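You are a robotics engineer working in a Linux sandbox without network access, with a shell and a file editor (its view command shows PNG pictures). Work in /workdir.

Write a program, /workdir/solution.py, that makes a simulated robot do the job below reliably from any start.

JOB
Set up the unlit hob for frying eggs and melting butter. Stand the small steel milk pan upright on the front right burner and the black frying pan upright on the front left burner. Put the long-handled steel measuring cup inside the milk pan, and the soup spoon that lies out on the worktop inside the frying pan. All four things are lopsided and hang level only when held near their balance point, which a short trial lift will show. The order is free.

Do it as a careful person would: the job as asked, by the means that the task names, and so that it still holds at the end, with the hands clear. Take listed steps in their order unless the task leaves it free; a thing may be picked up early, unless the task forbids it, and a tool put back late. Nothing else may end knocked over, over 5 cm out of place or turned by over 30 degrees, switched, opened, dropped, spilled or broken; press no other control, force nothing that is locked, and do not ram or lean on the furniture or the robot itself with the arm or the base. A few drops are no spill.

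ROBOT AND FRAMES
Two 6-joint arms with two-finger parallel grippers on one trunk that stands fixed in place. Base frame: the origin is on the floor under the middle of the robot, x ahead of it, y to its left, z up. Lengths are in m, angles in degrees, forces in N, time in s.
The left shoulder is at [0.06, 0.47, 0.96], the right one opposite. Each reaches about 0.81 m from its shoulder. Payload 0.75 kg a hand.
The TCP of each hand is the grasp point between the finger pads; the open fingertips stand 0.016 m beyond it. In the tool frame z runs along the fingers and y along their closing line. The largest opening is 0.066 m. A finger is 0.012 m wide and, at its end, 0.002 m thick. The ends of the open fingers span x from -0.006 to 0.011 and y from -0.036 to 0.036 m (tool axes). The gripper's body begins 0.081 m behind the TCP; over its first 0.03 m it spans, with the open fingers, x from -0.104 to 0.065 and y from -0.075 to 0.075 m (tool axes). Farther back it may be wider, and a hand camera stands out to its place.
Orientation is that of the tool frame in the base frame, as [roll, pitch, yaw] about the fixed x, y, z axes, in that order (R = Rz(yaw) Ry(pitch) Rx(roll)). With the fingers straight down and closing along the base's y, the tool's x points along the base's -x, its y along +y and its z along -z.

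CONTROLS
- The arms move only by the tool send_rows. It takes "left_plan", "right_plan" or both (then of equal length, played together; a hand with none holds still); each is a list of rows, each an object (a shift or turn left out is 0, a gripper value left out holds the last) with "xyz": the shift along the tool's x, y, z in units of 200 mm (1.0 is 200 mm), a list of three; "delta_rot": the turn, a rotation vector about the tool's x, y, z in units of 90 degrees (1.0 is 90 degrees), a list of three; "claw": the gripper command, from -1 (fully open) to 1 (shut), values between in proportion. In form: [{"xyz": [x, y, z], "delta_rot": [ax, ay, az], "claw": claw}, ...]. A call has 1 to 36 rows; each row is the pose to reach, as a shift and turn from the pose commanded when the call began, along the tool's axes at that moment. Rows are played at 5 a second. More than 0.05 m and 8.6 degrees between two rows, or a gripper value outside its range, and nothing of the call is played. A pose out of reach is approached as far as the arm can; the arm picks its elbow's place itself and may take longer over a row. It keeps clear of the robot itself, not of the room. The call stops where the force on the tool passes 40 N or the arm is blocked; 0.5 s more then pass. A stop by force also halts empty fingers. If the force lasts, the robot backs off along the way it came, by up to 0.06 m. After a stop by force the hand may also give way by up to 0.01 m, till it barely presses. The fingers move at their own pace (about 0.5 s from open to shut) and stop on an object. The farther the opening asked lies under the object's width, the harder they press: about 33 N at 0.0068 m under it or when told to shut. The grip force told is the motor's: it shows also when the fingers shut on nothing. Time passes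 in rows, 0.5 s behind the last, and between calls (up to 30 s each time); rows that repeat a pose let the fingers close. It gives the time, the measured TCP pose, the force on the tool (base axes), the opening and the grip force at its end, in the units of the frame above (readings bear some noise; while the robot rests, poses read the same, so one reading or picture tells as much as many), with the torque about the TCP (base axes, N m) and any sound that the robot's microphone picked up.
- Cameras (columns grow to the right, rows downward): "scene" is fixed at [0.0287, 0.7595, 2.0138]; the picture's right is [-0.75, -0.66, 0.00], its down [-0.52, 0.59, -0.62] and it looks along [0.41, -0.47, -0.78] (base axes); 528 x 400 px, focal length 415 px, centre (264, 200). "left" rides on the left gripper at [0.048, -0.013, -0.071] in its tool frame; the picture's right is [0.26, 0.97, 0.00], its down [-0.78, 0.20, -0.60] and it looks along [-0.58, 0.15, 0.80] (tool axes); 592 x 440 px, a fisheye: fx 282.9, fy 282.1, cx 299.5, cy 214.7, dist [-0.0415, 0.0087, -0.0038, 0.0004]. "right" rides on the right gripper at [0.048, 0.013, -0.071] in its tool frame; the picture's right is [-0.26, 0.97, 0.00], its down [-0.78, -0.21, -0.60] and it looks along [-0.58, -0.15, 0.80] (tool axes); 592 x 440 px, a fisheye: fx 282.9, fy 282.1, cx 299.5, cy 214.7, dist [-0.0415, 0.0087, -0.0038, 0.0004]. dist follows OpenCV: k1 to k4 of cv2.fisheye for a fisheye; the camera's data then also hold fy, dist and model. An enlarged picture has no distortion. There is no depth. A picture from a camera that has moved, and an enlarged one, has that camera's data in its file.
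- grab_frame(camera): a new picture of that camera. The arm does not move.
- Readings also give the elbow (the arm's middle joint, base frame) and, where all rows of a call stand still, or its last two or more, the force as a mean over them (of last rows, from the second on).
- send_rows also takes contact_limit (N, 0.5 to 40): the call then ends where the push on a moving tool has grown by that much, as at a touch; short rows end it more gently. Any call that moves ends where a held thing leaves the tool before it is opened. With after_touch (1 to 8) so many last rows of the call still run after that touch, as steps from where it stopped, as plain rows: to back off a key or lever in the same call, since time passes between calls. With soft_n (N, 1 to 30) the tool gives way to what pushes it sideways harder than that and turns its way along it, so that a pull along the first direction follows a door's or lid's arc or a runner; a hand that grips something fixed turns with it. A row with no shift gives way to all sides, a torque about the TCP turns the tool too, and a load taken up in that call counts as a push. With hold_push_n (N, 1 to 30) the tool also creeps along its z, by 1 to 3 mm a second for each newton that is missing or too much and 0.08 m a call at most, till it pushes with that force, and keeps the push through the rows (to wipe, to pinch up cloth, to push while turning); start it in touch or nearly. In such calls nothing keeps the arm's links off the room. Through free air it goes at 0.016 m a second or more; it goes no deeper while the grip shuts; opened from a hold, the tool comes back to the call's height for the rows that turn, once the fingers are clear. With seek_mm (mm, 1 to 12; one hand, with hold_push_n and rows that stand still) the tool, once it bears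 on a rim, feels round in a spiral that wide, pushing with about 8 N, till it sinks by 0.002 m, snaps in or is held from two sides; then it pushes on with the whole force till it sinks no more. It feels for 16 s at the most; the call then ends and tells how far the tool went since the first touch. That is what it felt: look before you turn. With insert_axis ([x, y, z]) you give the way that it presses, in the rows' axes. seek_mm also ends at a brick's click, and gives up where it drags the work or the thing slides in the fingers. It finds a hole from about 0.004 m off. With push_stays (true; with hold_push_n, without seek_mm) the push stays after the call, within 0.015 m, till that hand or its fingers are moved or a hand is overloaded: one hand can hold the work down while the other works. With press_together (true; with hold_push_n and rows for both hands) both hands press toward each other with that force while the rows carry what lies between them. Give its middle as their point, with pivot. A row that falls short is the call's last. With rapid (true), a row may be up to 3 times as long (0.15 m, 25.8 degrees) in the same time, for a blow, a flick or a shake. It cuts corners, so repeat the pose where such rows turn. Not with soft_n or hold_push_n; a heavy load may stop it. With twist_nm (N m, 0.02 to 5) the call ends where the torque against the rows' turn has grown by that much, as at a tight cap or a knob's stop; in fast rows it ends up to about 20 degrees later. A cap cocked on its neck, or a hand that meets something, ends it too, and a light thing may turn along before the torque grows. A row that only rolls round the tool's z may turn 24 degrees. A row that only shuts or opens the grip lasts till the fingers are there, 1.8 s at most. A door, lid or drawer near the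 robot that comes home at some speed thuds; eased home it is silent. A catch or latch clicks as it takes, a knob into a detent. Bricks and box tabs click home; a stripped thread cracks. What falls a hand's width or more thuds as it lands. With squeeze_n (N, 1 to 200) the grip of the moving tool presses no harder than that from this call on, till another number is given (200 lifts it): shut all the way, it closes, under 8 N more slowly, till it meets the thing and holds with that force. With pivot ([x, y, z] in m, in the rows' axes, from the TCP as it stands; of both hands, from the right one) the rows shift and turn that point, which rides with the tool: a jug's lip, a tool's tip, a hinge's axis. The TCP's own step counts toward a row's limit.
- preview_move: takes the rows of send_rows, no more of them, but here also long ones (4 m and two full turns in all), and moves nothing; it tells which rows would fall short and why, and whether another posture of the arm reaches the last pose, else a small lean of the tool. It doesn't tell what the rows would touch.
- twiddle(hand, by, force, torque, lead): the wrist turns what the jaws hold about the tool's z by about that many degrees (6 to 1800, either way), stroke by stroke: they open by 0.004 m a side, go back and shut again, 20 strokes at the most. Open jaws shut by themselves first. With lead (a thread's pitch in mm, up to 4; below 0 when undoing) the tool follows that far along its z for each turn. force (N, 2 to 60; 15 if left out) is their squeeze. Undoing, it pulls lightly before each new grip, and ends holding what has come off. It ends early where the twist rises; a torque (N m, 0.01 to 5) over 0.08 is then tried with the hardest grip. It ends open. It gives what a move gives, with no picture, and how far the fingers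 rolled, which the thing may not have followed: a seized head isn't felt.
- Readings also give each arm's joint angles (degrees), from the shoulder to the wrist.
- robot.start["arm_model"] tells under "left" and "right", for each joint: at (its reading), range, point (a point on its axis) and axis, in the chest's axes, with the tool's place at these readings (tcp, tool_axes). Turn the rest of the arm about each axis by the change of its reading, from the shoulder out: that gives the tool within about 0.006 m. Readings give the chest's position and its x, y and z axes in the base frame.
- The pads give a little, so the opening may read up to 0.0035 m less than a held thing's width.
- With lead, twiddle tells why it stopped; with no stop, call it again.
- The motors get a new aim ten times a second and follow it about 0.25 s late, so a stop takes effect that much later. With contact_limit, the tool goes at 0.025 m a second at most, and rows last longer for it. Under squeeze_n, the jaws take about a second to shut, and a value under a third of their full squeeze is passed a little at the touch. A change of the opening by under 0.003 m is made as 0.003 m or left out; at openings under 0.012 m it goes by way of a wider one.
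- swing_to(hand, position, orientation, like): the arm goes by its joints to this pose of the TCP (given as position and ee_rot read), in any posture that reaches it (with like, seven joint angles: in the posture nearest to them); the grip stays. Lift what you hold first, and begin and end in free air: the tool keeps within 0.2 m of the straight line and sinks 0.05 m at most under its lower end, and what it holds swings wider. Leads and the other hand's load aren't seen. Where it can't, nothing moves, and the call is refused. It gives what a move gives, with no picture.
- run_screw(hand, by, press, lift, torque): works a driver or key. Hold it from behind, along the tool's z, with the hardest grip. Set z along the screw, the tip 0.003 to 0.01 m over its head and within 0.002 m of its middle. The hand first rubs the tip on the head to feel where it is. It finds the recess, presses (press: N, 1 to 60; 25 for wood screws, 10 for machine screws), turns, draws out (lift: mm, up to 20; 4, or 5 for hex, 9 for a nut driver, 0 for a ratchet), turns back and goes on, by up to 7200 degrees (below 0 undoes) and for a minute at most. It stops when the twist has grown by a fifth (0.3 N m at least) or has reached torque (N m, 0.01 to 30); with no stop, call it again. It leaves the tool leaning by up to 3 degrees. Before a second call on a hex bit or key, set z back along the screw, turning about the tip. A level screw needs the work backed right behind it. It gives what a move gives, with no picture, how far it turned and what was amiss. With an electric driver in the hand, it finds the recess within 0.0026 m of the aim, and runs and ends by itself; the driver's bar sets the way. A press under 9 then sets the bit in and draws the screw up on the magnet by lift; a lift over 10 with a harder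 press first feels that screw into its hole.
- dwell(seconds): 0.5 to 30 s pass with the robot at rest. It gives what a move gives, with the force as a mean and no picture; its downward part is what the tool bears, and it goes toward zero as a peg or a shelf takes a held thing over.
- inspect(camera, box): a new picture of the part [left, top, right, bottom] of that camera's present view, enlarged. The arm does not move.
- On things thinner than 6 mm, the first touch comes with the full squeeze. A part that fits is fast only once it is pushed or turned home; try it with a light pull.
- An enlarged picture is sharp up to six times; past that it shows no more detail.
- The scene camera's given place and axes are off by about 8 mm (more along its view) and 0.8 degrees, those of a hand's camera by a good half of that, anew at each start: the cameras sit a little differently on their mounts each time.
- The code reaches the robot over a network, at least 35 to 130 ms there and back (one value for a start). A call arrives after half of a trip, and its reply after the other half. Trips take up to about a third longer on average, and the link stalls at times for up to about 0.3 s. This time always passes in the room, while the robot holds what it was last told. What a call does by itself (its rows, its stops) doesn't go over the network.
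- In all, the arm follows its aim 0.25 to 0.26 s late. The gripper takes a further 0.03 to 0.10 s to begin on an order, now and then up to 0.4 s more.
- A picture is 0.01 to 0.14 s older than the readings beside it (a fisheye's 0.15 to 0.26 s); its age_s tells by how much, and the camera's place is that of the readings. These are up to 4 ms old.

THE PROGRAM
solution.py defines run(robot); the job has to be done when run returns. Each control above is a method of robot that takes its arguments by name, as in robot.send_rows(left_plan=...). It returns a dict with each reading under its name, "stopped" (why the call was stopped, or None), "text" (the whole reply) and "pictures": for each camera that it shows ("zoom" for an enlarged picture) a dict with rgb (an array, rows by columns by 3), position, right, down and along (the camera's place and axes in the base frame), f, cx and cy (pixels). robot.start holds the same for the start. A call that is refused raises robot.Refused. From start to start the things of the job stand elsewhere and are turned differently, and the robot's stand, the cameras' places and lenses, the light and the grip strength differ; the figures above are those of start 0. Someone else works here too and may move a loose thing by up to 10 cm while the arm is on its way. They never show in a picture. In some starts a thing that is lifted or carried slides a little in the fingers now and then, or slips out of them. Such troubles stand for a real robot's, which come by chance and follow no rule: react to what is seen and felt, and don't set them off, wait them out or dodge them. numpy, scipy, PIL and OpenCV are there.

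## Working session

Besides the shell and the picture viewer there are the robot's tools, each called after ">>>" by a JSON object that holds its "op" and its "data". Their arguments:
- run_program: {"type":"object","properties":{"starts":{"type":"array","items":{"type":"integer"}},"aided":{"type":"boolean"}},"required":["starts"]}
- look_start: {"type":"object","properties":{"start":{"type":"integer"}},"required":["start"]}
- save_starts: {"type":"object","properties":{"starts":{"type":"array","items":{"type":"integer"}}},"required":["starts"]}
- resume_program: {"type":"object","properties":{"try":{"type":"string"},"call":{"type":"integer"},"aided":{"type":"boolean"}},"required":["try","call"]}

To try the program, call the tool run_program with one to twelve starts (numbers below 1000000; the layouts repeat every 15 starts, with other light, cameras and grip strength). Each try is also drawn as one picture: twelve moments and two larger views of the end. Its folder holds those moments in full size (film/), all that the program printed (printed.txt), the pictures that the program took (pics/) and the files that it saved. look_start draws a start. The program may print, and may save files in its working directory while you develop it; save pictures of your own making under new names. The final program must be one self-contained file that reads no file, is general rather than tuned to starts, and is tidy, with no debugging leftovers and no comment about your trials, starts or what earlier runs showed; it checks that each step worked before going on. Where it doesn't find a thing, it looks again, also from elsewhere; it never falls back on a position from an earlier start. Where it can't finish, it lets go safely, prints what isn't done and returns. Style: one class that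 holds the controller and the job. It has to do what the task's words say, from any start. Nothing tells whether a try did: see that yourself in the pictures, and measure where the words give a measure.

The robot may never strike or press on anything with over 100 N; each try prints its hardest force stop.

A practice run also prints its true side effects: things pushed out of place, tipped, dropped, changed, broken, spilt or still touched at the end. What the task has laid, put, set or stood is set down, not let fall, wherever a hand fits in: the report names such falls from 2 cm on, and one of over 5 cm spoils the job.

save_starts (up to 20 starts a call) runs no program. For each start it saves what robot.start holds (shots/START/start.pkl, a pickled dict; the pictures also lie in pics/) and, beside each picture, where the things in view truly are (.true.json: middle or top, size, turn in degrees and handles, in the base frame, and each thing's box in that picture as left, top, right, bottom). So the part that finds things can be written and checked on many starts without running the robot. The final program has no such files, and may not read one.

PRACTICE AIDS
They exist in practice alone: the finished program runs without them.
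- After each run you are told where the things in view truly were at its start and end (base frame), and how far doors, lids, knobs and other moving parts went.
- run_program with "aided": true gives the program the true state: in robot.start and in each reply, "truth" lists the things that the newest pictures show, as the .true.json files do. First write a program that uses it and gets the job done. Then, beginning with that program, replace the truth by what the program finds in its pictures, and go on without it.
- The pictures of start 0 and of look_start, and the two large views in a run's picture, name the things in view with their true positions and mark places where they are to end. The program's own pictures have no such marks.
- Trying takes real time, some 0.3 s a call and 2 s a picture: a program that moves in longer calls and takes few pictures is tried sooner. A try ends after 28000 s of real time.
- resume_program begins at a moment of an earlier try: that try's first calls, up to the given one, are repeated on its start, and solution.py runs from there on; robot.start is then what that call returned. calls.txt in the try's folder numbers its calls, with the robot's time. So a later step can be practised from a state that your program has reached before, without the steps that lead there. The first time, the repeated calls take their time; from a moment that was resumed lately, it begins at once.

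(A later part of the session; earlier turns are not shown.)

```bash
cd /workdir && cat build.sh && wc -l src/*.py && cat src/a_geom.py
```

```text
#!/bin/bash
cd /workdir/src
cat a_geom.py a_plan.py b_core.py c_plan.py d_job.py dev_tools.py trace.py "$@" > ../solution.py
python3 -m pyflakes ../solution.py 2>/dev/null | head; python3 -c "import sys; sys.path.insert(0,'..'); import solution"
  415 src/a_geom.py
  197 src/a_plan.py
  295 src/b_core.py
   86 src/c_plan.py
  306 src/d_job.py
   24 src/dev_tools.py
   19 src/exp1.py
   55 src/exp2.py
   73 src/trace.py
 1470 total
"""Sets up the hob: the two pans go onto the front burners, the cup and the spoon into them.

The scene camera is calibrated on the hob's grate and maps the worktop's speckle. The hand
cameras locate themselves on that map, which calibrates each arm. Things are found by fitting
outline models to the pictures' edges: before they are gripped, while they hang in the hand
and after they are set down. Poses are 4 x 4 matrices in the base frame, in metres.
"""
from types import SimpleNamespace

import cv2
import numpy as np
from scipy.ndimage import map_coordinates, maximum_filter, maximum_filter1d
from scipy.optimize import least_squares
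from scipy.spatial.transform import Rotation

WORKTOP = 0.910           # height of the worktop
GRATE = 0.957             # height of the pan supports
BURNER_SPAN = 0.225       # from the hob's middle line to a front burner
HOB_PLATE = (-0.175, 0.335, 0.345)    # front, back and half width, from between the front burners
COUNTER_FRONT = -0.275    # the worktop's front edge, from the same place

SIDE = {"left": 1, "right": -1}
SHOULDER = {"left": np.array([0.06, 0.47, 0.96]), "right": np.array([0.06, -0.47, 0.96])}
ARM_LINK = 0.303          # upper arm, and forearm
HAND_LENGTH = 0.200       # from the wrist to the TCP
FRICTION = np.radians([0, 0.7, 0.2, 0, 0, 0])    # the least lead that each joint needs to turn
FINGERTIP = 0.016         # beyond the TCP
FULL_OPENING = 0.066
# Sections of a finger, tip first: z, x range, and y range outward from its inner face.
FINGER = ((0.018, (-0.004, 0.011), (-0.002, 0.004)), (-0.006, (-0.008, 0.014), (-0.002, 0.016)),
          (-0.030, (-0.012, 0.016), (-0.002, 0.028)), (-0.045, (-0.014, 0.020), (-0.002, 0.042)),
          (-0.065, (-0.017, 0.021), (-0.002, 0.044)), (-0.085, (-0.020, 0.022), (-0.002, 0.045)))

MAP_STEP = 0.0015
MAP_CORNER = np.array([0.12, -1.20])
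MAP_SIZE = (600, 1600)
UP = np.array([0.0, 0.0, 1.0])

# Each thing is a round bowl with a handle along +x; its origin lies under the bowl's middle.
# rim and floor: (radius, height). handle: (x, height, half width, half thickness) along it.
SHAPES = {
    "frying pan": dict(rim=(0.1227, 0.043), floor=(0.097, 0.004), handle=(
        (0.145, 0.042, 0.0098, 0.007), (0.190, 0.051, 0.0117, 0.008),
        (0.230, 0.059, 0.0133, 0.009), (0.268, 0.066, 0.0129, 0.009))),
    "milk pan": dict(rim=(0.0694, 0.0713), floor=(0.065, 0.003), handle=(
        (0.090, 0.056, 0.0110, 0.009), (0.130, 0.068, 0.0123, 0.010),
        (0.170, 0.079, 0.0150, 0.012), (0.205, 0.090, 0.0140, 0.012))),
    "measuring cup": dict(rim=(0.040, 0.052), floor=(0.0358, 0.0015), handle=(
        (0.046, 0.0513, 0.0088, 0.0005), (0.080, 0.0514, 0.0087, 0.0005),
        (0.116, 0.0516, 0.0105, 0.0005))),
    "soup spoon": dict(rim=(0.0233, 0.0145), floor=None, handle=(
        (0.028, 0.0160, 0.0032, 0.001), (0.050, 0.0170, 0.0030, 0.001),
        (0.085, 0.0102, 0.0044, 0.001), (0.115, 0.0040, 0.0055, 0.001),
        (0.148, 0.0015, 0.0062, 0.001))),
}
RIM, FLOOR, HANDLE = 0, 1, 2

# The play of a fit along and about three axes: a thing that stands, leans, or hangs in the fingers.
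RESTING = (0.02, 0.02, 1e-6, 1e-6, 1e-6, 0.2)
RELATIVE = (0.01, 0.01, 0.001, 1e-6, 1e-6, 0.1)
LEANING = (0.01, 0.01, 0.005, 0.1, 0.1, 0.2)
HANGING = (0.0017, 0.001, 0.0013, 0.018, 0.04, 0.035)
# How a thing may have shifted in the fingers: slid down, drooped or twisted (degrees).
SLIPS = ((0, 0, 0), (0, 0, 5), (0, 0, -5), (0, 12, 0), (0, -12, 0), (0.012, 0, 0), (0.024, 0, 0),
         (0, 25, 0), (0, -25, 0), (0, 40, 0), (0, -40, 0))


# ---------------------------------------------------------------- poses

def make_pose(position=(0, 0, 0), rotation=np.eye(3)):
    pose = np.eye(4)
    pose[:3, :3], pose[:3, 3] = rotation, position
    return pose


def turn(vector):
    return Rotation.from_rotvec(vector).as_matrix()


def level_pose(x, y, z, yaw):
    return make_pose((x, y, z), turn(yaw * UP))


def apply(pose, points):
    return np.asarray(points) @ pose[:3, :3].T + pose[:3, 3]


def nudge(pose, step):
    """The pose shifted by step[:3] and turned about its own origin by step[3:], in base axes."""
    return make_pose(pose[:3, 3] + step[:3], turn(step[3:]) @ pose[:3, :3])


def gap(start, end):
    """The step that nudges start onto end."""
    spin = Rotation.from_matrix(end[:3, :3] @ start[:3, :3].T).as_rotvec()
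    return np.r_[end[:3, 3] - start[:3, 3], spin]


def raised(pose, height):
    return nudge(pose, np.r_[height * UP, 0, 0, 0])


def unit(vectors):
    return vectors / (np.linalg.norm(vectors, axis=-1, keepdims=True) + 1e-12)


def heading(angle):
    return np.array([np.cos(angle), np.sin(angle), 0.0])


def yaw_of(pose):
    return np.arctan2(pose[1, 0], pose[0, 0])


def tilt_of(pose):
    """How far a thing leans from upright, in degrees."""
    return np.degrees(np.arccos(np.clip(pose[2, 2], -1, 1)))


def wrap(angle):
    return (angle + np.pi) % (2 * np.pi) - np.pi


def hand_pose(position, yaw=0.0, lean=0.0):
    """Fingers down, the camera facing `yaw`, the fingers leaning that way by `lean` (degrees)."""
    angles = [180, lean, 180 + yaw]
    return make_pose(position, Rotation.from_euler("xyz", angles, degrees=True).as_matrix())


# ---------------------------------------------------------------- pictures

def make_view(picture):
    """A picture as log brightness, with its camera and a mask of the usable pixels."""
    u, _, vt = np.linalg.svd(np.array([picture[k] for k in ("right", "down", "along")]).T)
    grey = np.log(picture["rgb"].astype(np.float32).mean(axis=2) + 12)
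    clear = np.zeros(grey.shape, np.float32)
    clear[3:-3, 3:-3] = 1
    return SimpleNamespace(
        pose=make_pose(picture["position"], u @ vt), grey=grey, clear=clear, edges=None,
        focal=np.array([picture["f"], picture.get("fy", picture["f"])]),
        centre=np.array([picture["cx"], picture["cy"]]) - 0.5,
        dist=picture["dist"] if picture.get("model") == "fisheye" else None)


def project(view, points, pose=None):
    pose = view.pose if pose is None else pose
    local = (np.asarray(points) - pose[:3, 3]) @ pose[:3, :3]
    if view.dist is None:
        scale = 1 / np.maximum(local[..., 2], 1e-3)
    else:
        radius = np.hypot(local[..., 0], local[..., 1]) + 1e-9
        angle = np.arctan2(radius, local[..., 2])
        scale = angle * np.polyval(np.r_[view.dist[::-1], 1], angle ** 2) / radius
    return local[..., :2] * scale[..., None] * view.focal + view.centre


def sample(image, pixels):
    return map_coordinates(image, [pixels[..., 1], pixels[..., 0]], order=1)


def blur(image, sigma):
    return cv2.GaussianBlur(image, (0, 0), sigma)


def plan_view(view, corner, size, step, height):
    """The view as seen from above on a level plane (rows along x), and where it is usable."""
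    axes = [corner[k] + step * (np.arange(2 * size[k]) - 0.5) / 2 for k in (0, 1)]
    x, y = np.meshgrid(*axes, indexing="ij")
    pixels = project(view, np.dstack([x, y, np.full_like(x, height)])).astype(np.float32)
    grey = cv2.remap(view.grey, pixels, None, cv2.INTER_LINEAR, borderMode=cv2.BORDER_REPLICATE)
    clear = cv2.remap(view.clear, pixels, None, cv2.INTER_LINEAR)
    return [cv2.resize(image, (size[1], size[0]), interpolation=cv2.INTER_AREA)
            for image in (grey, clear)]


def speckle(view, corner, size):
    """The worktop's fine pattern in plan view, with even contrast."""
    grey, clear = plan_view(view, corner, size, MAP_STEP, WORKTOP)
    detail = blur(grey, 1.0) - blur(grey, 3.0)
    return clear * detail / np.sqrt(blur(detail ** 2, 5.0) + 0.015 ** 2)


def best_shift(area, patch):
    """Where a patch lies in a larger area, in cells from its middle; None if nowhere."""
    scores = cv2.matchTemplate(area, patch, cv2.TM_CCOEFF_NORMED)
    _, peak, _, (j, i) = cv2.minMaxLoc(scores)
    if peak < 0.45 or min(i, j) == 0 or max(i, j) == len(scores) - 1:
        return None
    fine = [0.5 * (before - after) / min(before - 2 * peak + after, -1e-6) for before, after in (
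        (scores[i - 1, j], scores[i + 1, j]), (scores[i, j - 1], scores[i, j + 1]))]
    return np.array([i, j]) + fine - len(scores) // 2


def edge_field(grey, sigma):
    """Cosine and sine of twice the gradient's angle; both fade where there is no edge."""
    smooth = blur(grey, sigma)
    across = cv2.Sobel(smooth, cv2.CV_32F, 1, 0) / 8
    down = cv2.Sobel(smooth, cv2.CV_32F, 0, 1) / 8
    power = across ** 2 + down ** 2 + 0.012 ** 2
    return (across ** 2 - down ** 2) / power, 2 * across * down / power


def hide(view, points):
    """Masks the part of a view that the hull of these points covers."""
    pixels = np.clip(project(view, points), -5000, 5000).astype(np.int32)
    cv2.fillConvexPoly(view.clear, cv2.convexHull(pixels), 0)


def finger_sections(opening):
    """Corners of both fingers in the tool frame, by finger and section."""
    return np.array([[[(x, side * (opening / 2 + y), z) for x in xs for y in ys]
                      for z, xs, ys in FINGER] for side in (-1, 1)])


# ---------------------------------------------------------------- outline models

def make_outline(pieces):
    """Joins (points, tangents, signed half width, half thickness, part) pieces."""
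    points, tangents = (np.vstack([piece[k] for piece in pieces]) for k in (0, 1))
    width, thickness, part = (
        np.concatenate([np.broadcast_to(piece[k], len(piece[0])) for piece in pieces])
        for k in (2, 3, 4))
    return SimpleNamespace(points=points, tangents=tangents, width=width, thickness=thickness,
                           part=part, rim=None)


def bar(start, end, widths, thicknesses, count):
    """The two edges of a bar, or the single one of a bar without width."""
    share = (np.arange(count) + 0.5) / count
    points = np.array(start) + np.outer(share, np.subtract(end, start))
    tangents = np.tile(unit(np.subtract(end, start)), (count, 1))
    width, thickness = (np.interp(share, (0, 1), ends) for ends in (widths, thicknesses))
    return [(points, tangents, side * width, thickness, HANDLE)
            for side in ((-1, 1) if width.any() else (1,))]


def circle(radius, height, count=24):
    angles = np.linspace(0, 2 * np.pi, count, endpoint=False)
    return np.c_[radius * np.cos(angles), radius * np.sin(angles), np.full(count, height)]


def thing_outline(shape):
    pieces = []
    for part, ring, count in ((RIM, shape["rim"], 72), (FLOOR, shape["floor"], 36)):
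        if ring:
            points = circle(*ring, count)
            pieces.append((points, unit(np.cross(UP, points)), 0.0, 0.0, part))
    for a, b in zip(shape["handle"], shape["handle"][1:]):
        pieces += bar((a[0], 0, a[1]), (b[0], 0, b[1]), (a[2], b[2]), (a[3], b[3]), 8)
    outline = make_outline(pieces)
    outline.rim = shape["rim"]
    return outline


def hob_outline():
    """The bars of the pan supports and the edges of the plate, from between the front burners."""
    front, _, half = HOB_PLATE
    frame, arm, plate = (0.0333, 0.0046), (0.0420, 0.0052), (0.0072, 0.0)    # height, radius
    lines = [(-0.063, -0.08, -0.063, 0.08, frame), (-0.05, 0, 0.05, 0, arm), (0.2, 0, 0.28, 0, arm),
             (front, -0.32, front, 0.32, plate)]
    for s in (-1, 1):
        y = s * BURNER_SPAN
        lines += [(-0.105, s * 0.145, -0.105, s * 0.305, frame),
                  (-0.085, s * 0.3265, 0.2, s * 0.3265, frame),
                  (0.125, s * 0.07, 0.125, s * 0.095, arm),
                  (-0.165, s * half, -0.12, s * half, plate)]
        for x in (0.0, 0.215):
            lines += [(x, y - 0.09, x, y - 0.05, arm), (x, y + 0.05, x, y + 0.09, arm),
                      (x - 0.09, y, x - 0.05, y, arm), (x + 0.05, y, x + 0.085, y, arm)]
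    pieces = []
    for x0, y0, x1, y1, (z, radius) in lines:
        count = int(np.hypot(x1 - x0, y1 - y0) / 0.012) + 2
        pieces += bar((x0, y0, z), (x1, y1, z), (radius, radius), (radius, radius), count)
    return make_outline(pieces)


def silhouette(view, outline, pose, camera=None):
    """Pixels and normals of an outline at this pose, and which of its points can be seen."""
    camera = view.pose if camera is None else camera
    points = outline.points
    sight = (camera[:3, 3] - pose[:3, 3]) @ pose[:3, :3] - points
    aside = unit(np.cross(outline.tangents, sight))
    upright = aside[:, 2] ** 2
    half = np.sqrt(outline.width ** 2 * (1 - upright) + outline.thickness ** 2 * upright)
    edge = points + aside * (half * np.sign(outline.width))[:, None]
    pixels = project(view, apply(pose, edge), camera)
    along = unit(project(view, apply(pose, edge + 1e-4 * outline.tangents), camera) - pixels)
    seen = sample(view.clear, pixels) > 0.5
    if outline.rim:
        radius, height = outline.rim
        rise = (height - points[:, 2]) / np.maximum(sight[:, 2], 1e-3)
        inside = np.linalg.norm((points + sight * rise[:, None])[:, :2], axis=1) < radius - 0.004
        seen &= inside | (outline.part != FLOOR)
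    return pixels, np.c_[-along[:, 1], along[:, 0]], seen


def nearest_edges(view, pixels, normals, reach):
    """The strongest edge within `reach` pixels along each normal, and its strength."""
    offsets = np.arange(-reach - 1, reach + 1.01, 0.5)
    lines = pixels[:, None] + normals[:, None] * offsets[:, None]
    along = np.c_[normals[:, 1], -normals[:, 0]][:, None]
    profile = np.mean([sample(view.grey, lines + k * along) for k in range(-3, 4)], axis=0)
    slope, offsets = np.abs(profile[:, 3:] - profile[:, :-3]), offsets[:-3] + 0.75
    best = (slope * np.exp(-0.5 * (offsets / reach) ** 2)).argmax(axis=1)
    best, index = np.clip(best, 1, len(offsets) - 2), np.arange(len(best))
    before, peak, after = (slope[index, best + k] for k in (-1, 0, 1))
    fine = np.clip(0.25 * (before - after) / np.minimum(before - 2 * peak + after, -1e-6), -0.5, 0.5)
    return pixels + normals * (offsets[best] + fine)[:, None], peak


def edge_support(view, outline, pose):
    """For each point of the outline, how well an edge runs along it (-1 to 1); and if it is seen."""
    if view.edges is None:
        view.edges = [blur(part, 1.0) for part in edge_field(view.grey, 0.8)]
    pixels, normals, seen = silhouette(view, outline, pose)
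    cos, sin = (sample(part, pixels) for part in view.edges)
    nx, ny = normals.T
    return seen * (cos * (nx ** 2 - ny ** 2) + sin * 2 * nx * ny), seen


def match_score(views, outline, pose):
    """How well both the rim and the handle show at this pose: about 0 for chance, 1 at best."""
    support, seen = np.sum([edge_support(view, outline, pose) for view in views], axis=0)
    rim, handle = (support[part].sum() / (seen[part].sum() + 0.15 * part.sum())
                   for part in (outline.part == RIM, outline.part == HANDLE))
    return float(np.sqrt(max(rim, 0) * max(handle, 0)))


def visible_score(views, outline, pose):
    """How well whatever can be seen of a thing shows at this pose, on the same scale."""
    support, seen = np.sum([edge_support(view, outline, pose) for view in views], axis=(0, 2))
    return float(support / (seen + 10))


def fit_outline(views, outline, pose, slack, reaches=(6, 4, 2.5, 2), pivot=None):
    """Moves the pose onto the pictures' edges; `slack` is its play along and about the pivot's axes."""
    pivot = make_pose(pose[:3, 3]) if pivot is None else pivot
    carried, step = np.linalg.inv(pivot) @ pose, np.zeros(6)

    def moved(trial):
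        return pivot @ nudge(np.eye(4), trial * slack) @ carried

    for reach in reaches:
        targets = []
        for view in views:
            pixels, normals, seen = silhouette(view, outline, moved(step))
            edges, strength = nearest_edges(view, pixels, normals, reach)
            targets.append((edges, normals * (seen * np.clip(strength / 0.12, 0, 1))[:, None]))

        def misfit(trial):
            errors = [((silhouette(view, outline, moved(trial))[0] - edges) * normals).sum(axis=1)
                      for view, (edges, normals) in zip(views, targets)]
            return np.r_[soften(np.concatenate(errors), reach / 3), trial]

        step = least_squares(misfit, step, max_nfev=8).x
    return moved(step)


def fit_hanging(views, outline, hand, seat):
    """Fits a thing in the fingers: its score, its pose, and if it has left this seat in them."""
    upward, best = hand[2, :3], (-1.0, None, False)
    for slide, droop, twist in SLIPS:
        spin = np.radians(twist * upward + (0, droop, 0))
        guess = hand @ make_pose(-slide * upward, turn(spin)) @ seat
        pose = fit_outline(views, outline, guess, HANGING, (12, 7, 4, 2), hand)
        handicap = 0.08 if slide or droop else 0.02 if twist else 0.0
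        score = visible_score(views, outline, pose) - handicap
        if score > best[0]:
            best = score, pose, handicap > 0
        if best[0] > 0.55:
            break
    return best


def soften(errors, scale):
    """Residuals whose squares grow only by the logarithm beyond `scale`, to blunt outliers."""
    return np.sign(errors) * scale * np.sqrt(np.log1p((errors / scale) ** 2))


def ring_candidates(views, shape, low, high, level, count):
    """The likeliest places for the middle of a thing's rim between two corners."""
    radius, height = shape["rim"]
    step = 0.002
    margin = int(radius / step) + 4
    corner = np.asarray(low) - margin * step
    size = np.ceil((np.asarray(high) - low) / step).astype(int) + 2 * margin
    down, across = np.mgrid[-margin:margin + 1, -margin:margin + 1].astype(np.float32)
    ring = np.exp(-0.5 * (np.hypot(down, across) - radius / step) ** 2)
    ring /= ring.sum()
    angle = 2 * np.arctan2(down, across)
    support = seen = 0
    for view in views:
        grey, clear = plan_view(view, corner, size, step, level + height)
        cos, sin = edge_field(grey, 0.8)
        support += (cv2.filter2D(cos * clear, -1, ring * np.cos(angle))
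                    + cv2.filter2D(sin * clear, -1, ring * np.sin(angle)))
        seen += cv2.filter2D(clear, -1, ring)
    score = (support / (seen + 0.3))[margin:-margin, margin:-margin]
    peaks = np.argwhere((score == maximum_filter(score, 9)) & (score > 0.05))
    return [low + step * peak for peak in sorted(peaks, key=lambda p: -score[tuple(p)])[:count]]


def search_outline(views, shape, outline, low, high, level):
    """The likeliest upright poses of a thing that stands at this level between two corners, scored."""
    handle = outline.part == HANDLE
    guesses = []
    for x, y in ring_candidates(views, shape, low, high, level, 8):
        poses = [level_pose(x, y, level, yaw) for yaw in np.radians(np.arange(0, 360, 2))]
        support = [sum(edge_support(view, outline, pose)[0][handle].sum() for view in views)
                   for pose in poses]
        guesses.append(poses[int(np.argmax(support))])
    guesses.sort(key=lambda pose: -match_score(views, outline, pose))
    fits = [fit_outline(views, outline, pose, RESTING, (4, 2.5, 2)) for pose in guesses[:3]]
    return [(match_score(views, outline, pose), pose) for pose in fits]
```

```bash
cd /workdir && cat src/a_plan.py
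```

```text
# ---------------------------------------------------------------- reach, room and grasps

# What a hand or its load must keep off, in the hob's frame: x range, y range, top.
SUPPORTS = (-0.110, 0.335, -0.332, 0.332, GRATE - WORKTOP)
BLOCKS = np.array([
    SUPPORTS,
    (-0.175, 0.335, -0.345, 0.345, 0.009),      # the plate
    (-0.160, -0.110, -0.160, 0.160, 0.032),     # the knobs
    (0.180, 0.400, 0.300, 1.300, 0.250),        # the back of the worktop, where tall things stand
    (0.120, 0.400, -1.300, -0.360, 0.250),
    (0.055, 0.400, -1.300, -0.620, 0.300),
    (0.335, 0.400, -1.300, 1.300, 1.000)])      # the wall
HAND = {"frying pan": "left", "soup spoon": "left", "milk pan": "right", "measuring cup": "right"}
HOLDER = {"soup spoon": "frying pan", "measuring cup": "milk pan"}
BALANCE = {"frying pan": 0.045, "milk pan": 0.035, "measuring cup": 0.025, "soup spoon": 0.045}
FOUND, TRACKED = 0.42, 0.25
LEG = 0.04                # a load is carried this far between two looks at it
MARGIN = 0.018            # and keeps this far from everything
STAND_OFF = 0.065         # from a grasp, where the hand stops to look


def hop_height(name):
    """How high over its goal a thing arrives: clear of the support, or of its pan's rim."""
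    return 0.025 + (SHAPES[HOLDER[name]]["rim"][1] - 0.005 if name in HOLDER else 0)


def backed(pose, distance):
    return pose @ make_pose(-distance * UP)


def ramp(value, low, high):
    return np.maximum((value - low) / (high - low), 0)


def angle_between(a, b):
    return np.degrees(np.arccos(np.clip((a * b).sum(axis=-1), -1, 1)))


def arm_axes(hand, poses):
    """For poses of the hand: the wrist from the shoulder, and the axes of the joints up to it."""
    pointing = poses[..., :3, 2]
    wrist = poses[..., :3, 3] - HAND_LENGTH * pointing - SHOULDER[hand]
    outward, across = unit(wrist), unit(np.cross(UP, wrist))
    bend = np.arccos(np.minimum(np.linalg.norm(wrist, axis=-1, keepdims=True) / (2 * ARM_LINK), 1))
    forearm = np.cos(bend) * outward - np.sin(bend) * np.cross(outward, across)
    return wrist, across, forearm, unit(np.cross(forearm, pointing))


def arm_strain(hand, poses):
    """How near each pose of the hand is to the arm's limits: 0 at ease, 1 at a limit."""
    wrist, across, forearm, hinge = arm_axes(hand, poses)
    pitch = angle_between(forearm, poses[..., :3, 2])
    return np.max([ramp(np.linalg.norm(wrist, axis=-1), 0.53, 0.595),
                   ramp(np.linalg.norm(wrist[..., :2], axis=-1), 0.22, 0.12),
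                   ramp(pitch, 105, 122), ramp(pitch, 40, 15),
                   ramp(angle_between(hinge, across), 50, 110),
                   ramp(angle_between(hinge, poses[..., :3, 1]), 120, 165)], axis=0)


def error_model(hand, pose, camera=None):
    """The 6 x 15 matrix that turns an arm's errors into the error of its TCP, or of its camera."""
    wrist, across, forearm, hinge = arm_axes(hand, pose)
    point = (pose if camera is None else camera)[:3, 3] - SHOULDER[hand]
    joints = ((0, UP), (0, across), (wrist - ARM_LINK * forearm, across),
              (wrist, forearm), (wrist, hinge), (wrist, pose[:3, 2]))
    columns = np.array([np.r_[np.cross(axis, point - spot), axis] for spot, axis in joints]).T
    mount = np.kron(np.eye(2), pose[:3, :3]) * (camera is not None)
    return np.hstack([columns, mount, np.eye(6)[:, :3]])


def hand_points(opening):
    """Points on the fingers, the gripper's body and its camera, in the tool frame."""
    sections = finger_sections(opening)[:, :5]
    fingers = [(sections[:, :-1] + share * np.diff(sections, axis=1)).reshape(-1, 3)
               for share in (0, 0.25, 0.5, 0.75)]
    body = [(x, y, z) for x in np.linspace(-0.104, 0.065, 10) for y in np.linspace(-0.075, 0.075, 9)
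            for z in (-0.081, -0.111) if z > -0.1 or abs(y) > 0.07 or not -0.1 < x < 0.06]
    camera = [(x, y, z) for x, z in ((0.065, -0.058), (0.05, -0.069)) for y in np.linspace(-0.035, 0.035, 6)]
    return np.vstack(fingers + [body, camera])


def approach_points(opening):
    """The hand's points all along the last stretch to a grasp."""
    return np.vstack([hand_points(opening) - back * UP for back in (0, 0.02, 0.04, 0.06)])


def thing_points(shape):
    """Points on the rim, the foot and the underside of the handle, in the thing's frame."""
    x, z, _, thickness = np.array(shape["handle"]).T
    along = np.linspace(x[0], x[-1] + 0.01, 12)
    foot = shape["floor"][0] if shape["floor"] else 0.005
    return np.vstack([circle(*shape["rim"], 36), circle(foot, 0, 36),
                      np.c_[along, np.zeros(12), np.interp(along, x, z - thickness)]])


def line_distance(points, corners):
    """From points in a plane to a chain of straight lines."""
    distances = []
    for start, end in zip(corners, corners[1:]):
        line = np.subtract(end, start)
        share = np.clip((points - start) @ line / (line @ line), 0, 1)
        distances.append(np.linalg.norm(points - start - share[..., None] * line, axis=-1))
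    return np.min(distances, axis=0)


def thing_distance(shape, pose, points):
    x, y, z = np.moveaxis(apply(np.linalg.inv(pose), points), -1, 0)
    foot = shape["floor"][0] if shape["floor"] else 0.005
    bowl = line_distance(np.stack([np.hypot(x, y), z], -1), [(0, 0), (foot, 0), shape["rim"]])
    handle = np.array(shape["handle"])
    spine = np.vstack([(shape["rim"][0], handle[0, 1]), handle[:, :2], handle[-1, :2] + (0.005, 0)])
    width, thickness = handle[:, 2:].max(axis=0)
    aside = np.maximum(np.abs(y) - width + thickness, 0)
    return np.minimum(bowl, np.hypot(line_distance(np.stack([x, z], -1), spine), aside) - thickness)


def block_distance(hob, points):
    x, y, z = np.moveaxis(apply(np.linalg.inv(hob), points)[..., None], -2, 0)
    x0, x1, y0, y1, top = BLOCKS.T
    outside = [np.maximum(x0 - x, x - x1), np.maximum(y0 - y, y - y1), z - top]
    return np.linalg.norm(np.maximum(outside, 0), axis=0).min(axis=-1)


def glide(start, end, spin, count):
    """Poses along a straight line that turn by `spin` about the vertical on the way."""
    rest = gap(start, nudge(end, np.r_[0, 0, 0, -spin * UP]))
    shares = np.linspace(0, 1, count)[:, None]
    poses = np.tile(np.eye(4), (count, 1, 1))
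    poses[:, :3, 3] = start[:3, 3] + shares * rest[:3]
    poses[:, :3, :3] = turn(shares * spin * UP) @ turn(shares * rest[3:]) @ start[:3, :3]
    return poses


def legs_of(way):
    """Splits a way into stretches of about one LEG."""
    steps = np.array([gap(a, b) for a, b in zip(way, way[1:])])
    lengths = np.maximum(np.linalg.norm(steps[:, :3], axis=1), 0.15 * np.linalg.norm(steps[:, 3:], axis=1))
    marks = (np.cumsum(lengths) - lengths / 2) // LEG
    return [way[1:][marks == mark] for mark in np.unique(marks)]


def spins_between(start, end):
    """The two ways round from one pose to another, as angles about the vertical."""
    (xx, xy), (yx, yy) = (end[:3, :3] @ start[:3, :3].T)[:2, :2]
    spin = np.arctan2(yx - xy, xx + yy)
    return spin, spin - np.copysign(2 * np.pi, spin)


def make_grasp(contact, axes, depth, openings, cost):
    """A grasp in the thing's frame whose fingertips reach `depth` beyond the point of contact.

    `openings` are those of the fingers as they come, as they hold and as they leave.
    """
    return SimpleNamespace(pose=make_pose(contact + (depth - FINGERTIP) * axes[:, 2], axes), contact=contact,
                           opening=openings[0], width=openings[1], release=openings[2], cost=cost)


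def wall_grasps(radius, height, slope, depth, release, azimuths, leans):
    """Pinches of a bowl's wall at these angles from the handle, leaning along the wall."""
    grasps, slope = [], np.radians(slope)
    for outward in map(heading, np.radians(azimuths)):
        down = -np.sin(slope) * outward - np.cos(slope) * UP
        for closing in np.outer((-1, 1), np.cos(slope) * outward - np.sin(slope) * UP):
            for lean in leans:
                axes = np.c_[np.cross(closing, down), closing, down] @ turn([0, -np.radians(lean), 0])
                grasps.append(make_grasp(radius * outward + height * UP + (depth - 0.012) * down, axes,
                                         0.012, (0.028, 0.003, release), abs(lean) / 100))
    return grasps


def handle_grasps(x, height, width, depth, leans):
    """Pinches of a handle's edges, with the camera facing the bowl or the handle's end."""
    return [make_grasp(np.array([x, 0, height]), hand_pose(UP, yaw, lean)[:3, :3], depth - abs(lean) / 7000,
                       (0.038, width, width + 0.013), abs(lean) / 100 + (yaw == 0) * 0.2)
            for yaw in (180, 0) for lean in leans]


def all_grasps():
    """For each thing, the grasps that the open hand can take without meeting the thing itself."""
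    leans = (0, 15, 25, 35)
    grasps = {
        "frying pan": wall_grasps(0.1227, 0.043, 33, 0.036, 0.028, (-60, -45, -35, 35, 45, 60), (0,)),
        "milk pan": wall_grasps(0.067, 0.0713, 0, 0.042, 0.028,
                                (-150, -135, -50, 45, 60, 75, 90, 110, 130, 150, 180), leans),
        "measuring cup": wall_grasps(0.039, 0.052, 3, 0.026, 0.018, (-90, -70, -50, 50, 70, 90), leans)
        + handle_grasps(0.059, 0.0513, 0.017, 0.023, (-15,) + leans)
        + handle_grasps(0.100, 0.0515, 0.018, 0.023, (-15,) + leans),
        "soup spoon": handle_grasps(0.050, 0.017, 0.006, 0.014, leans),
    }
    for name, shape in SHAPES.items():
        for grasp in grasps[name]:
            grasp.lever = np.linalg.norm(grasp.contact[:2] - (BALANCE[name], 0))
        grasps[name] = [grasp for grasp in grasps[name] if thing_distance(
            shape, np.linalg.inv(grasp.pose), approach_points(grasp.opening)).min() > 0.002]
    return grasps
```

```bash
cd /workdir && cat src/b_core.py
```

```text
class HobJob:
    """The controller of both arms and the job that they do."""

    def __init__(self, robot):
        self.robot = robot
        self.reading = robot.start
        self.outlines = {name: thing_outline(shape) for name, shape in SHAPES.items()}
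        self.grasps = all_grasps()
        self.things = {}                # the last seen pose of each thing
        self.in_doubt = set(SHAPES)     # the things that may not be there any more
        self.load = None                # the thing that is gripped
        self.hob = None
        self.scene_error = np.zeros(6)
        self.speckle_map = None
        self.aim = {hand: self.read_pose(hand) for hand in SIDE}
        # Per arm: six joint offsets, the camera's error on its mount, the shift of its foot.
        self.arm_error = {hand: np.zeros(15) for hand in SIDE}
        self.fixes = {hand: [] for hand in SIDE}
        self.idle_lead = {hand: np.zeros(6) for hand in SIDE}    # the middle of each joint's friction

    # ------------------------------------------------------------ the scene camera

    def scene_view(self, box):
        view = make_view(self.robot.inspect(camera="scene", box=box)["pictures"]["zoom"])
        view.pose = nudge(view.pose, self.scene_error)
        self.hide_arms(view)
        return view

    def hide_arms(self, view):
        cube = np.array(np.meshgrid(*[(-1, 1)] * 3)).reshape(3, -1).T
        for hand in SIDE:
            pose, elbow = self.true_pose(hand), self.reading[hand + "_elbow"]
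            wrist = backed(pose, HAND_LENGTH)[:3, 3]
            for ends in ((SHOULDER[hand], elbow), (elbow, wrist), (wrist, backed(pose, 0.1)[:3, 3])):
                hide(view, np.vstack([end + 0.035 * cube for end in ends]))
            hide(view, apply(pose, cube * (0.08, 0.04, 0.015) - (0.02, 0, 0.095)))
            for finger in apply(pose, finger_sections(self.opening(hand))):
                hide(view, finger.reshape(-1, 3))

    def scene_close_up(self, points):
        """An enlarged scene picture around these points, or nothing if they are out of view."""
        whole = make_view(self.robot.start["pictures"]["scene"])
        pixels = project(whole, points, nudge(whole.pose, self.scene_error))
        frame = np.array(whole.grey.shape[::-1])
        middle = (pixels.min(axis=0) + pixels.max(axis=0)) / 2
        if (middle < 0).any() or (middle > frame).any():
            return []
        half = frame * np.clip((np.ptp(pixels, axis=0) / frame).max() * 1.15, 0.2, 1.0) / 2
        middle = np.clip(middle, half, frame - half)
        return [self.scene_view([int(v) for v in np.r_[middle - half, middle + half]])]

    def scene_mosaic(self, zoom=3):
        """The whole scene picture, enlarged tile by tile and evened out in brightness."""
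        mosaic = make_view(self.robot.grab_frame(camera="scene")["pictures"]["scene"])
        rows, columns = mosaic.grey.shape
        coarse = cv2.resize(mosaic.grey, None, fx=zoom, fy=zoom, interpolation=cv2.INTER_LINEAR)
        mosaic.pose = nudge(mosaic.pose, self.scene_error)
        mosaic.focal, mosaic.centre = mosaic.focal * zoom, (mosaic.centre + 0.5) * zoom - 0.5
        mosaic.grey, mosaic.clear = coarse.copy(), np.ones_like(coarse)
        for top in np.linspace(0, rows - rows / zoom, zoom).round().astype(int).tolist():
            for left in np.linspace(0, columns - columns / zoom, zoom).round().astype(int).tolist():
                tile = self.scene_view([left, top, left + columns // zoom, top + rows // zoom])
                scale = mosaic.focal / tile.focal
                warp = np.c_[np.diag(scale), mosaic.centre - scale * tile.centre - (zoom * left, zoom * top)]
                place = np.s_[zoom * top:zoom * top + rows, zoom * left:zoom * left + columns]
                fine = cv2.warpAffine(tile.grey, warp, coarse[place].shape[::-1],
                                      borderMode=cv2.BORDER_REPLICATE)
                mosaic.grey[place] = fine + blur(coarse[place] - fine, 8)
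        return mosaic

    def find_hob(self, view):
        """Fits the hob to the scene view and corrects that camera by it; tells if that worked."""
        outline = hob_outline()
        bars = outline.points[outline.width > 0]
        step, corner, size, half = 0.004, np.array([0.1, -0.8]), (280, 400), 105
        grey, _ = plan_view(view, corner, size, step, GRATE - 0.008)
        ridges = np.clip(blur(grey, 3.0) - blur(grey, 1.0), -0.15, 0.15)
        best = (-np.inf,)
        for yaw in np.radians(np.arange(-10, 10.1, 1.0)):
            for scale in (0.95, 0.975, 1.0, 1.025, 1.05):
                cells = scale * apply(level_pose(0, 0, 0, yaw), bars)[:, :2] / step
                template = np.zeros((2 * half + 1, 2 * half + 1), np.float32)
                template[tuple((cells.round().astype(int) + half).T)] = 1
                _, score, _, (j, i) = cv2.minMaxLoc(cv2.matchTemplate(ridges, template, cv2.TM_CCORR))
                if score > best[0]:
                    best = score, yaw, corner + step * (np.array([i, j]) + half), step * cells
        _, yaw, origin, places = best
        slack = np.r_[[0.008] * 3, [np.radians(0.8)] * 3, 0.1, 0.1, np.radians(2)]

        def unpack(trial):
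            values = trial * slack
            return nudge(view.pose, values[:6]), level_pose(*(origin + values[6:8]), WORKTOP, values[8])

        pixels = project(view, np.c_[origin + places, WORKTOP + bars[:, 2]])

        def coarse_misfit(trial):
            camera, hob = unpack(trial)
            return np.r_[0.3 * (project(view, apply(hob, bars), camera) - pixels).ravel(), trial]

        trial = least_squares(coarse_misfit, np.r_[np.zeros(8), yaw / slack[8]]).x
        for reach in (5, 3, 2, 2):
            camera, hob = unpack(trial)
            pixels, normals, _ = silhouette(view, outline, hob, camera)
            edges, strength = nearest_edges(view, pixels, normals, reach)

            def misfit(values):
                camera, hob = unpack(values)
                errors = ((silhouette(view, outline, hob, camera)[0] - edges) * normals).sum(axis=1)
                return np.r_[2 * soften(errors * (strength > 0.1), reach / 4), values]

            trial = least_squares(misfit, trial).x
        camera, hob = unpack(trial)
        given, view.pose = view.pose, camera
        if edge_support(view, outline, hob)[0].mean() < 0.35:
            view.pose = given
            return False
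        self.scene_error, self.hob = gap(given, camera), hob
        return True

    def map_worktop(self, view):
        """Keeps the worktop's speckle, without the hob and the things that stand on it."""
        view = SimpleNamespace(**{**vars(view), "clear": view.clear.copy()})
        front, back, half = HOB_PLATE
        hide(view, apply(self.hob, [(x, y, z) for x in (front, back) for y in (-half, half)
                                    for z in (0, GRATE - WORKTOP)]))
        for name, pose in self.things.items():
            radius, height = SHAPES[name]["rim"]
            hide(view, apply(pose, np.r_[circle(radius, 0), circle(radius, height)]))
        self.speckle_map = speckle(view, MAP_CORNER, MAP_SIZE)
        front_row = int((self.hob[0, 3] + COUNTER_FRONT - MAP_CORNER[0]) / MAP_STEP)
        self.speckle_map[:max(front_row, 0)] = 0

    # ------------------------------------------------------------ where the hands truly are

    def read_pose(self, hand):
        rotation = Rotation.from_euler("xyz", self.reading[hand + "_ee_rot"], degrees=True)
        return make_pose(self.reading[hand + "_position"], rotation.as_matrix())

    def opening(self, hand):
        return self.reading[hand + "_grip_width"]

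    def true_pose(self, hand):
        pose = self.read_pose(hand)
        return nudge(pose, error_model(hand, pose) @ self.arm_error[hand])

    def as_read(self, hand, pose):
        """What the arm reads when its hand truly has this pose."""
        read = pose
        for _ in range(2):
            read = nudge(pose, -error_model(hand, read) @ self.arm_error[hand])
        return read

    def lag(self, hand):
        """How far the aim leads the hand; the soft joints turn it into force."""
        return gap(self.read_pose(hand), self.aim[hand])

    def locate_camera(self, view):
        """The pose of a hand's camera from the worktop's speckle, or None if too little is seen."""
        prior, half, cells = view.pose, 14, 380
        slack, trial = np.r_[[0.02] * 3, [0.06] * 3], np.zeros(6)
        padded = np.pad(self.speckle_map, cells)
        for reach in (36, 6, 3):
            view.pose = nudge(prior, trial * slack)
            height = view.pose[2, 3] - WORKTOP
            below = view.pose[:2, 3] + 0.3 * height * view.pose[:2, 2]
            first = ((below - MAP_CORNER) / MAP_STEP).astype(int) - cells // 2
            first = np.clip(first, 50 - cells, np.array(MAP_SIZE) - 50)
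            corner = MAP_CORNER + first * MAP_STEP
            pattern = speckle(view, corner, (cells, cells))
            seen, mapped = [], []
            for i in range(half, cells - half, half):
                for j in range(half, cells - half, half):
                    spot = corner + MAP_STEP * np.array([i, j])
                    patch = pattern[i - half:i + half + 1, j - half:j + half + 1]
                    if (patch == 0).mean() > 0.3 or np.linalg.norm(spot - view.pose[:2, 3]) > 2.5 * height:
                        continue
                    row, column = first + (i, j) + cells - half - reach
                    span = 2 * (half + reach) + 1
                    shift = best_shift(padded[row:row + span, column:column + span], patch)
                    if shift is not None:
                        seen.append(np.r_[spot, WORKTOP])
                        mapped.append(np.r_[spot + MAP_STEP * shift, WORKTOP])
            seen, mapped, view.pose, guess = np.array(seen), np.array(mapped), prior, view.pose
            if len(seen) < 12:
                return None
            _, agree = cv2.estimateAffine2D(1000 * seen[:, :2], 1000 * mapped[:, :2],
                                            ransacReprojThreshold=4, maxIters=5000)
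            agree = agree.ravel() > 0
            pixels, mapped = project(view, seen[agree], guess), mapped[agree]

            def errors(values):
                return (project(view, mapped, nudge(prior, values * slack)) - pixels).ravel()

            trial = least_squares(lambda values: np.r_[2 * soften(errors(values), 0.7), values], trial).x
        good = np.linalg.norm(errors(trial).reshape(-1, 2), axis=1) < 1.0
        return nudge(prior, trial * slack) if good.sum() >= 40 and good.mean() > 0.7 else None

    def hand_view(self, hand, calibrate=False):
        """A new picture of a hand's camera at its true pose, with the fingers masked."""
        view = make_view(self.robot.grab_frame(camera=hand)["pictures"][hand])
        given, model = view.pose, error_model(hand, self.read_pose(hand), view.pose)
        view.pose = nudge(given, model @ self.arm_error[hand])
        rows, columns = np.indices(view.grey.shape)
        view.clear[np.hypot(columns - view.centre[0], rows - view.centre[1]) > 0.98 * view.focal[0]] = 0
        for finger in apply(self.true_pose(hand), finger_sections(self.opening(hand))):
            for k in range(len(FINGER) - 1):
                hide(view, finger[k:k + 2].reshape(-1, 3))
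        view.clear = cv2.erode(view.clear, np.ones((9, 9)))
        located = self.locate_camera(view) if calibrate else None
        if located is not None:
            self.fixes[hand].append((model, gap(given, located)))
            self.fit_arm(hand)
            view.pose = nudge(given, model @ self.arm_error[hand])
        return view

    def fit_arm(self, hand):
        slack = np.r_[[np.radians(2.0)] * 6, [0.005] * 3, [np.radians(0.5)] * 3, 0.01, 0.01, 0.002]
        noise = np.r_[[0.0007] * 3, [np.radians(0.15)] * 3]

        def misfit(trial):
            errors = [(model @ (trial * slack) - error) / noise for model, error in self.fixes[hand]]
            return np.r_[soften(np.concatenate(errors), 4.0), trial]

        rows = np.vstack([model * slack / noise[:, None] for model, _ in self.fixes[hand]] + [np.eye(15)])
        wanted = np.concatenate([error / noise for _, error in self.fixes[hand]] + [np.zeros(15)])
        start = np.linalg.lstsq(rows, wanted, rcond=None)[0]
        self.arm_error[hand] = least_squares(misfit, start).x * slack

    # ------------------------------------------------------------ moving

    def swing(self, hand, pose):
        """A free move by the joints, for an empty hand high over the worktop."""
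        angles = Rotation.from_matrix(pose[:3, :3]).as_euler("xyz", degrees=True)
        self.reading = self.robot.swing_to(hand=hand, position=pose[:3, 3].tolist(),
                                           orientation=angles.tolist(), like=[0, 0, 0, 90, 0, 90, 0])
        self.aim[hand] = self.read_pose(hand) if self.reading["stopped"] else pose

    def play(self, hand, poses, **options):
        """Plays poses to aim at as rows; returns why the arm was stopped, or None."""
        for first in range(0, len(poses), 36):
            batch, back = poses[first:first + 36], np.linalg.inv(self.aim[hand])
            rows = [{"xyz": (step[:3] / 0.2).tolist(), "delta_rot": (step[3:] / (np.pi / 2)).tolist()}
                    for step in (gap(np.eye(4), back @ pose) for pose in batch)]
            self.reading = self.robot.send_rows(**{hand + "_plan": rows}, **options)
            if self.reading["stopped"]:
                self.aim[hand] = self.read_pose(hand)
                return self.reading["stopped"]
            self.aim[hand] = batch[-1]
        return None

    def trace(self, hand, aims, speed):
        """Leads the aim through these poses, easing in and out; `speed` is the mean, in m/s."""
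        aims = [self.aim[hand], *aims]
        steps = np.array([gap(a, b) for a, b in zip(aims, aims[1:])])
        lengths = np.maximum(np.linalg.norm(steps[:, :3], axis=1), 0.3 * np.linalg.norm(steps[:, 3:], axis=1))
        marks = np.r_[0, np.cumsum(lengths + 1e-9)]
        count = int(5 * marks[-1] / speed) + 1
        places = np.interp(marks[-1] * (1 - np.cos(np.pi * np.arange(1, count + 1) / count)) / 2,
                           marks, np.arange(len(marks)))
        legs = np.minimum(places.astype(int), len(steps) - 1)
        return self.play(hand, [nudge(aims[leg], steps[leg] * (place - leg)) for leg, place in zip(legs, places)])

    def follow(self, hand, poses, speed):
        """Takes the true hand along a way, aiming high enough for it not to sag under it."""
        lag = self.lag(hand)
        lag[:3] = max(lag[2], 0.012) * UP
        return self.trace(hand, [nudge(self.as_read(hand, pose), lag) for pose in poses], speed)

    def correct(self, hand, error):
        """Moves the hand by a small step; a joint that turns back is first led through its friction."""
        joints = error_model(hand, self.read_pose(hand))[:, :6]
        lead, wanted = np.linalg.lstsq(joints, np.c_[self.lag(hand), error], rcond=1e-3)[0].T
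        self.idle_lead[hand] = np.clip(self.idle_lead[hand], lead - FRICTION, lead + FRICTION)
        extra = (self.idle_lead[hand] + FRICTION * np.sign(wanted) - lead) * (np.abs(wanted) > np.radians(0.2))
        ready = nudge(self.aim[hand], joints @ extra)
        return self.trace(hand, [ready, nudge(ready, error)], 0.06)

    def move(self, hand, target, tolerance=0.003):
        """Takes the true hand a short way to a pose, and corrects what the soft joints leave."""
        for attempt in range(6):
            error = gap(self.true_pose(hand), target)
            if max(np.linalg.norm(error[:3]), 0.1 * np.linalg.norm(error[3:])) < tolerance:
                break
            if self.correct(hand, 0.9 * error):
                return self.reading["stopped"]
        return None

    def grip(self, hand, opening, rows=2):
        claw = 1 - 2 * opening / FULL_OPENING
        self.reading = self.robot.send_rows(**{hand + "_plan": [{"claw": claw}] * rows})

    def park(self, hand):
        self.swing(hand, hand_pose((0.08, SIDE[hand] * 0.20, 1.14), -90 * SIDE[hand]))
```

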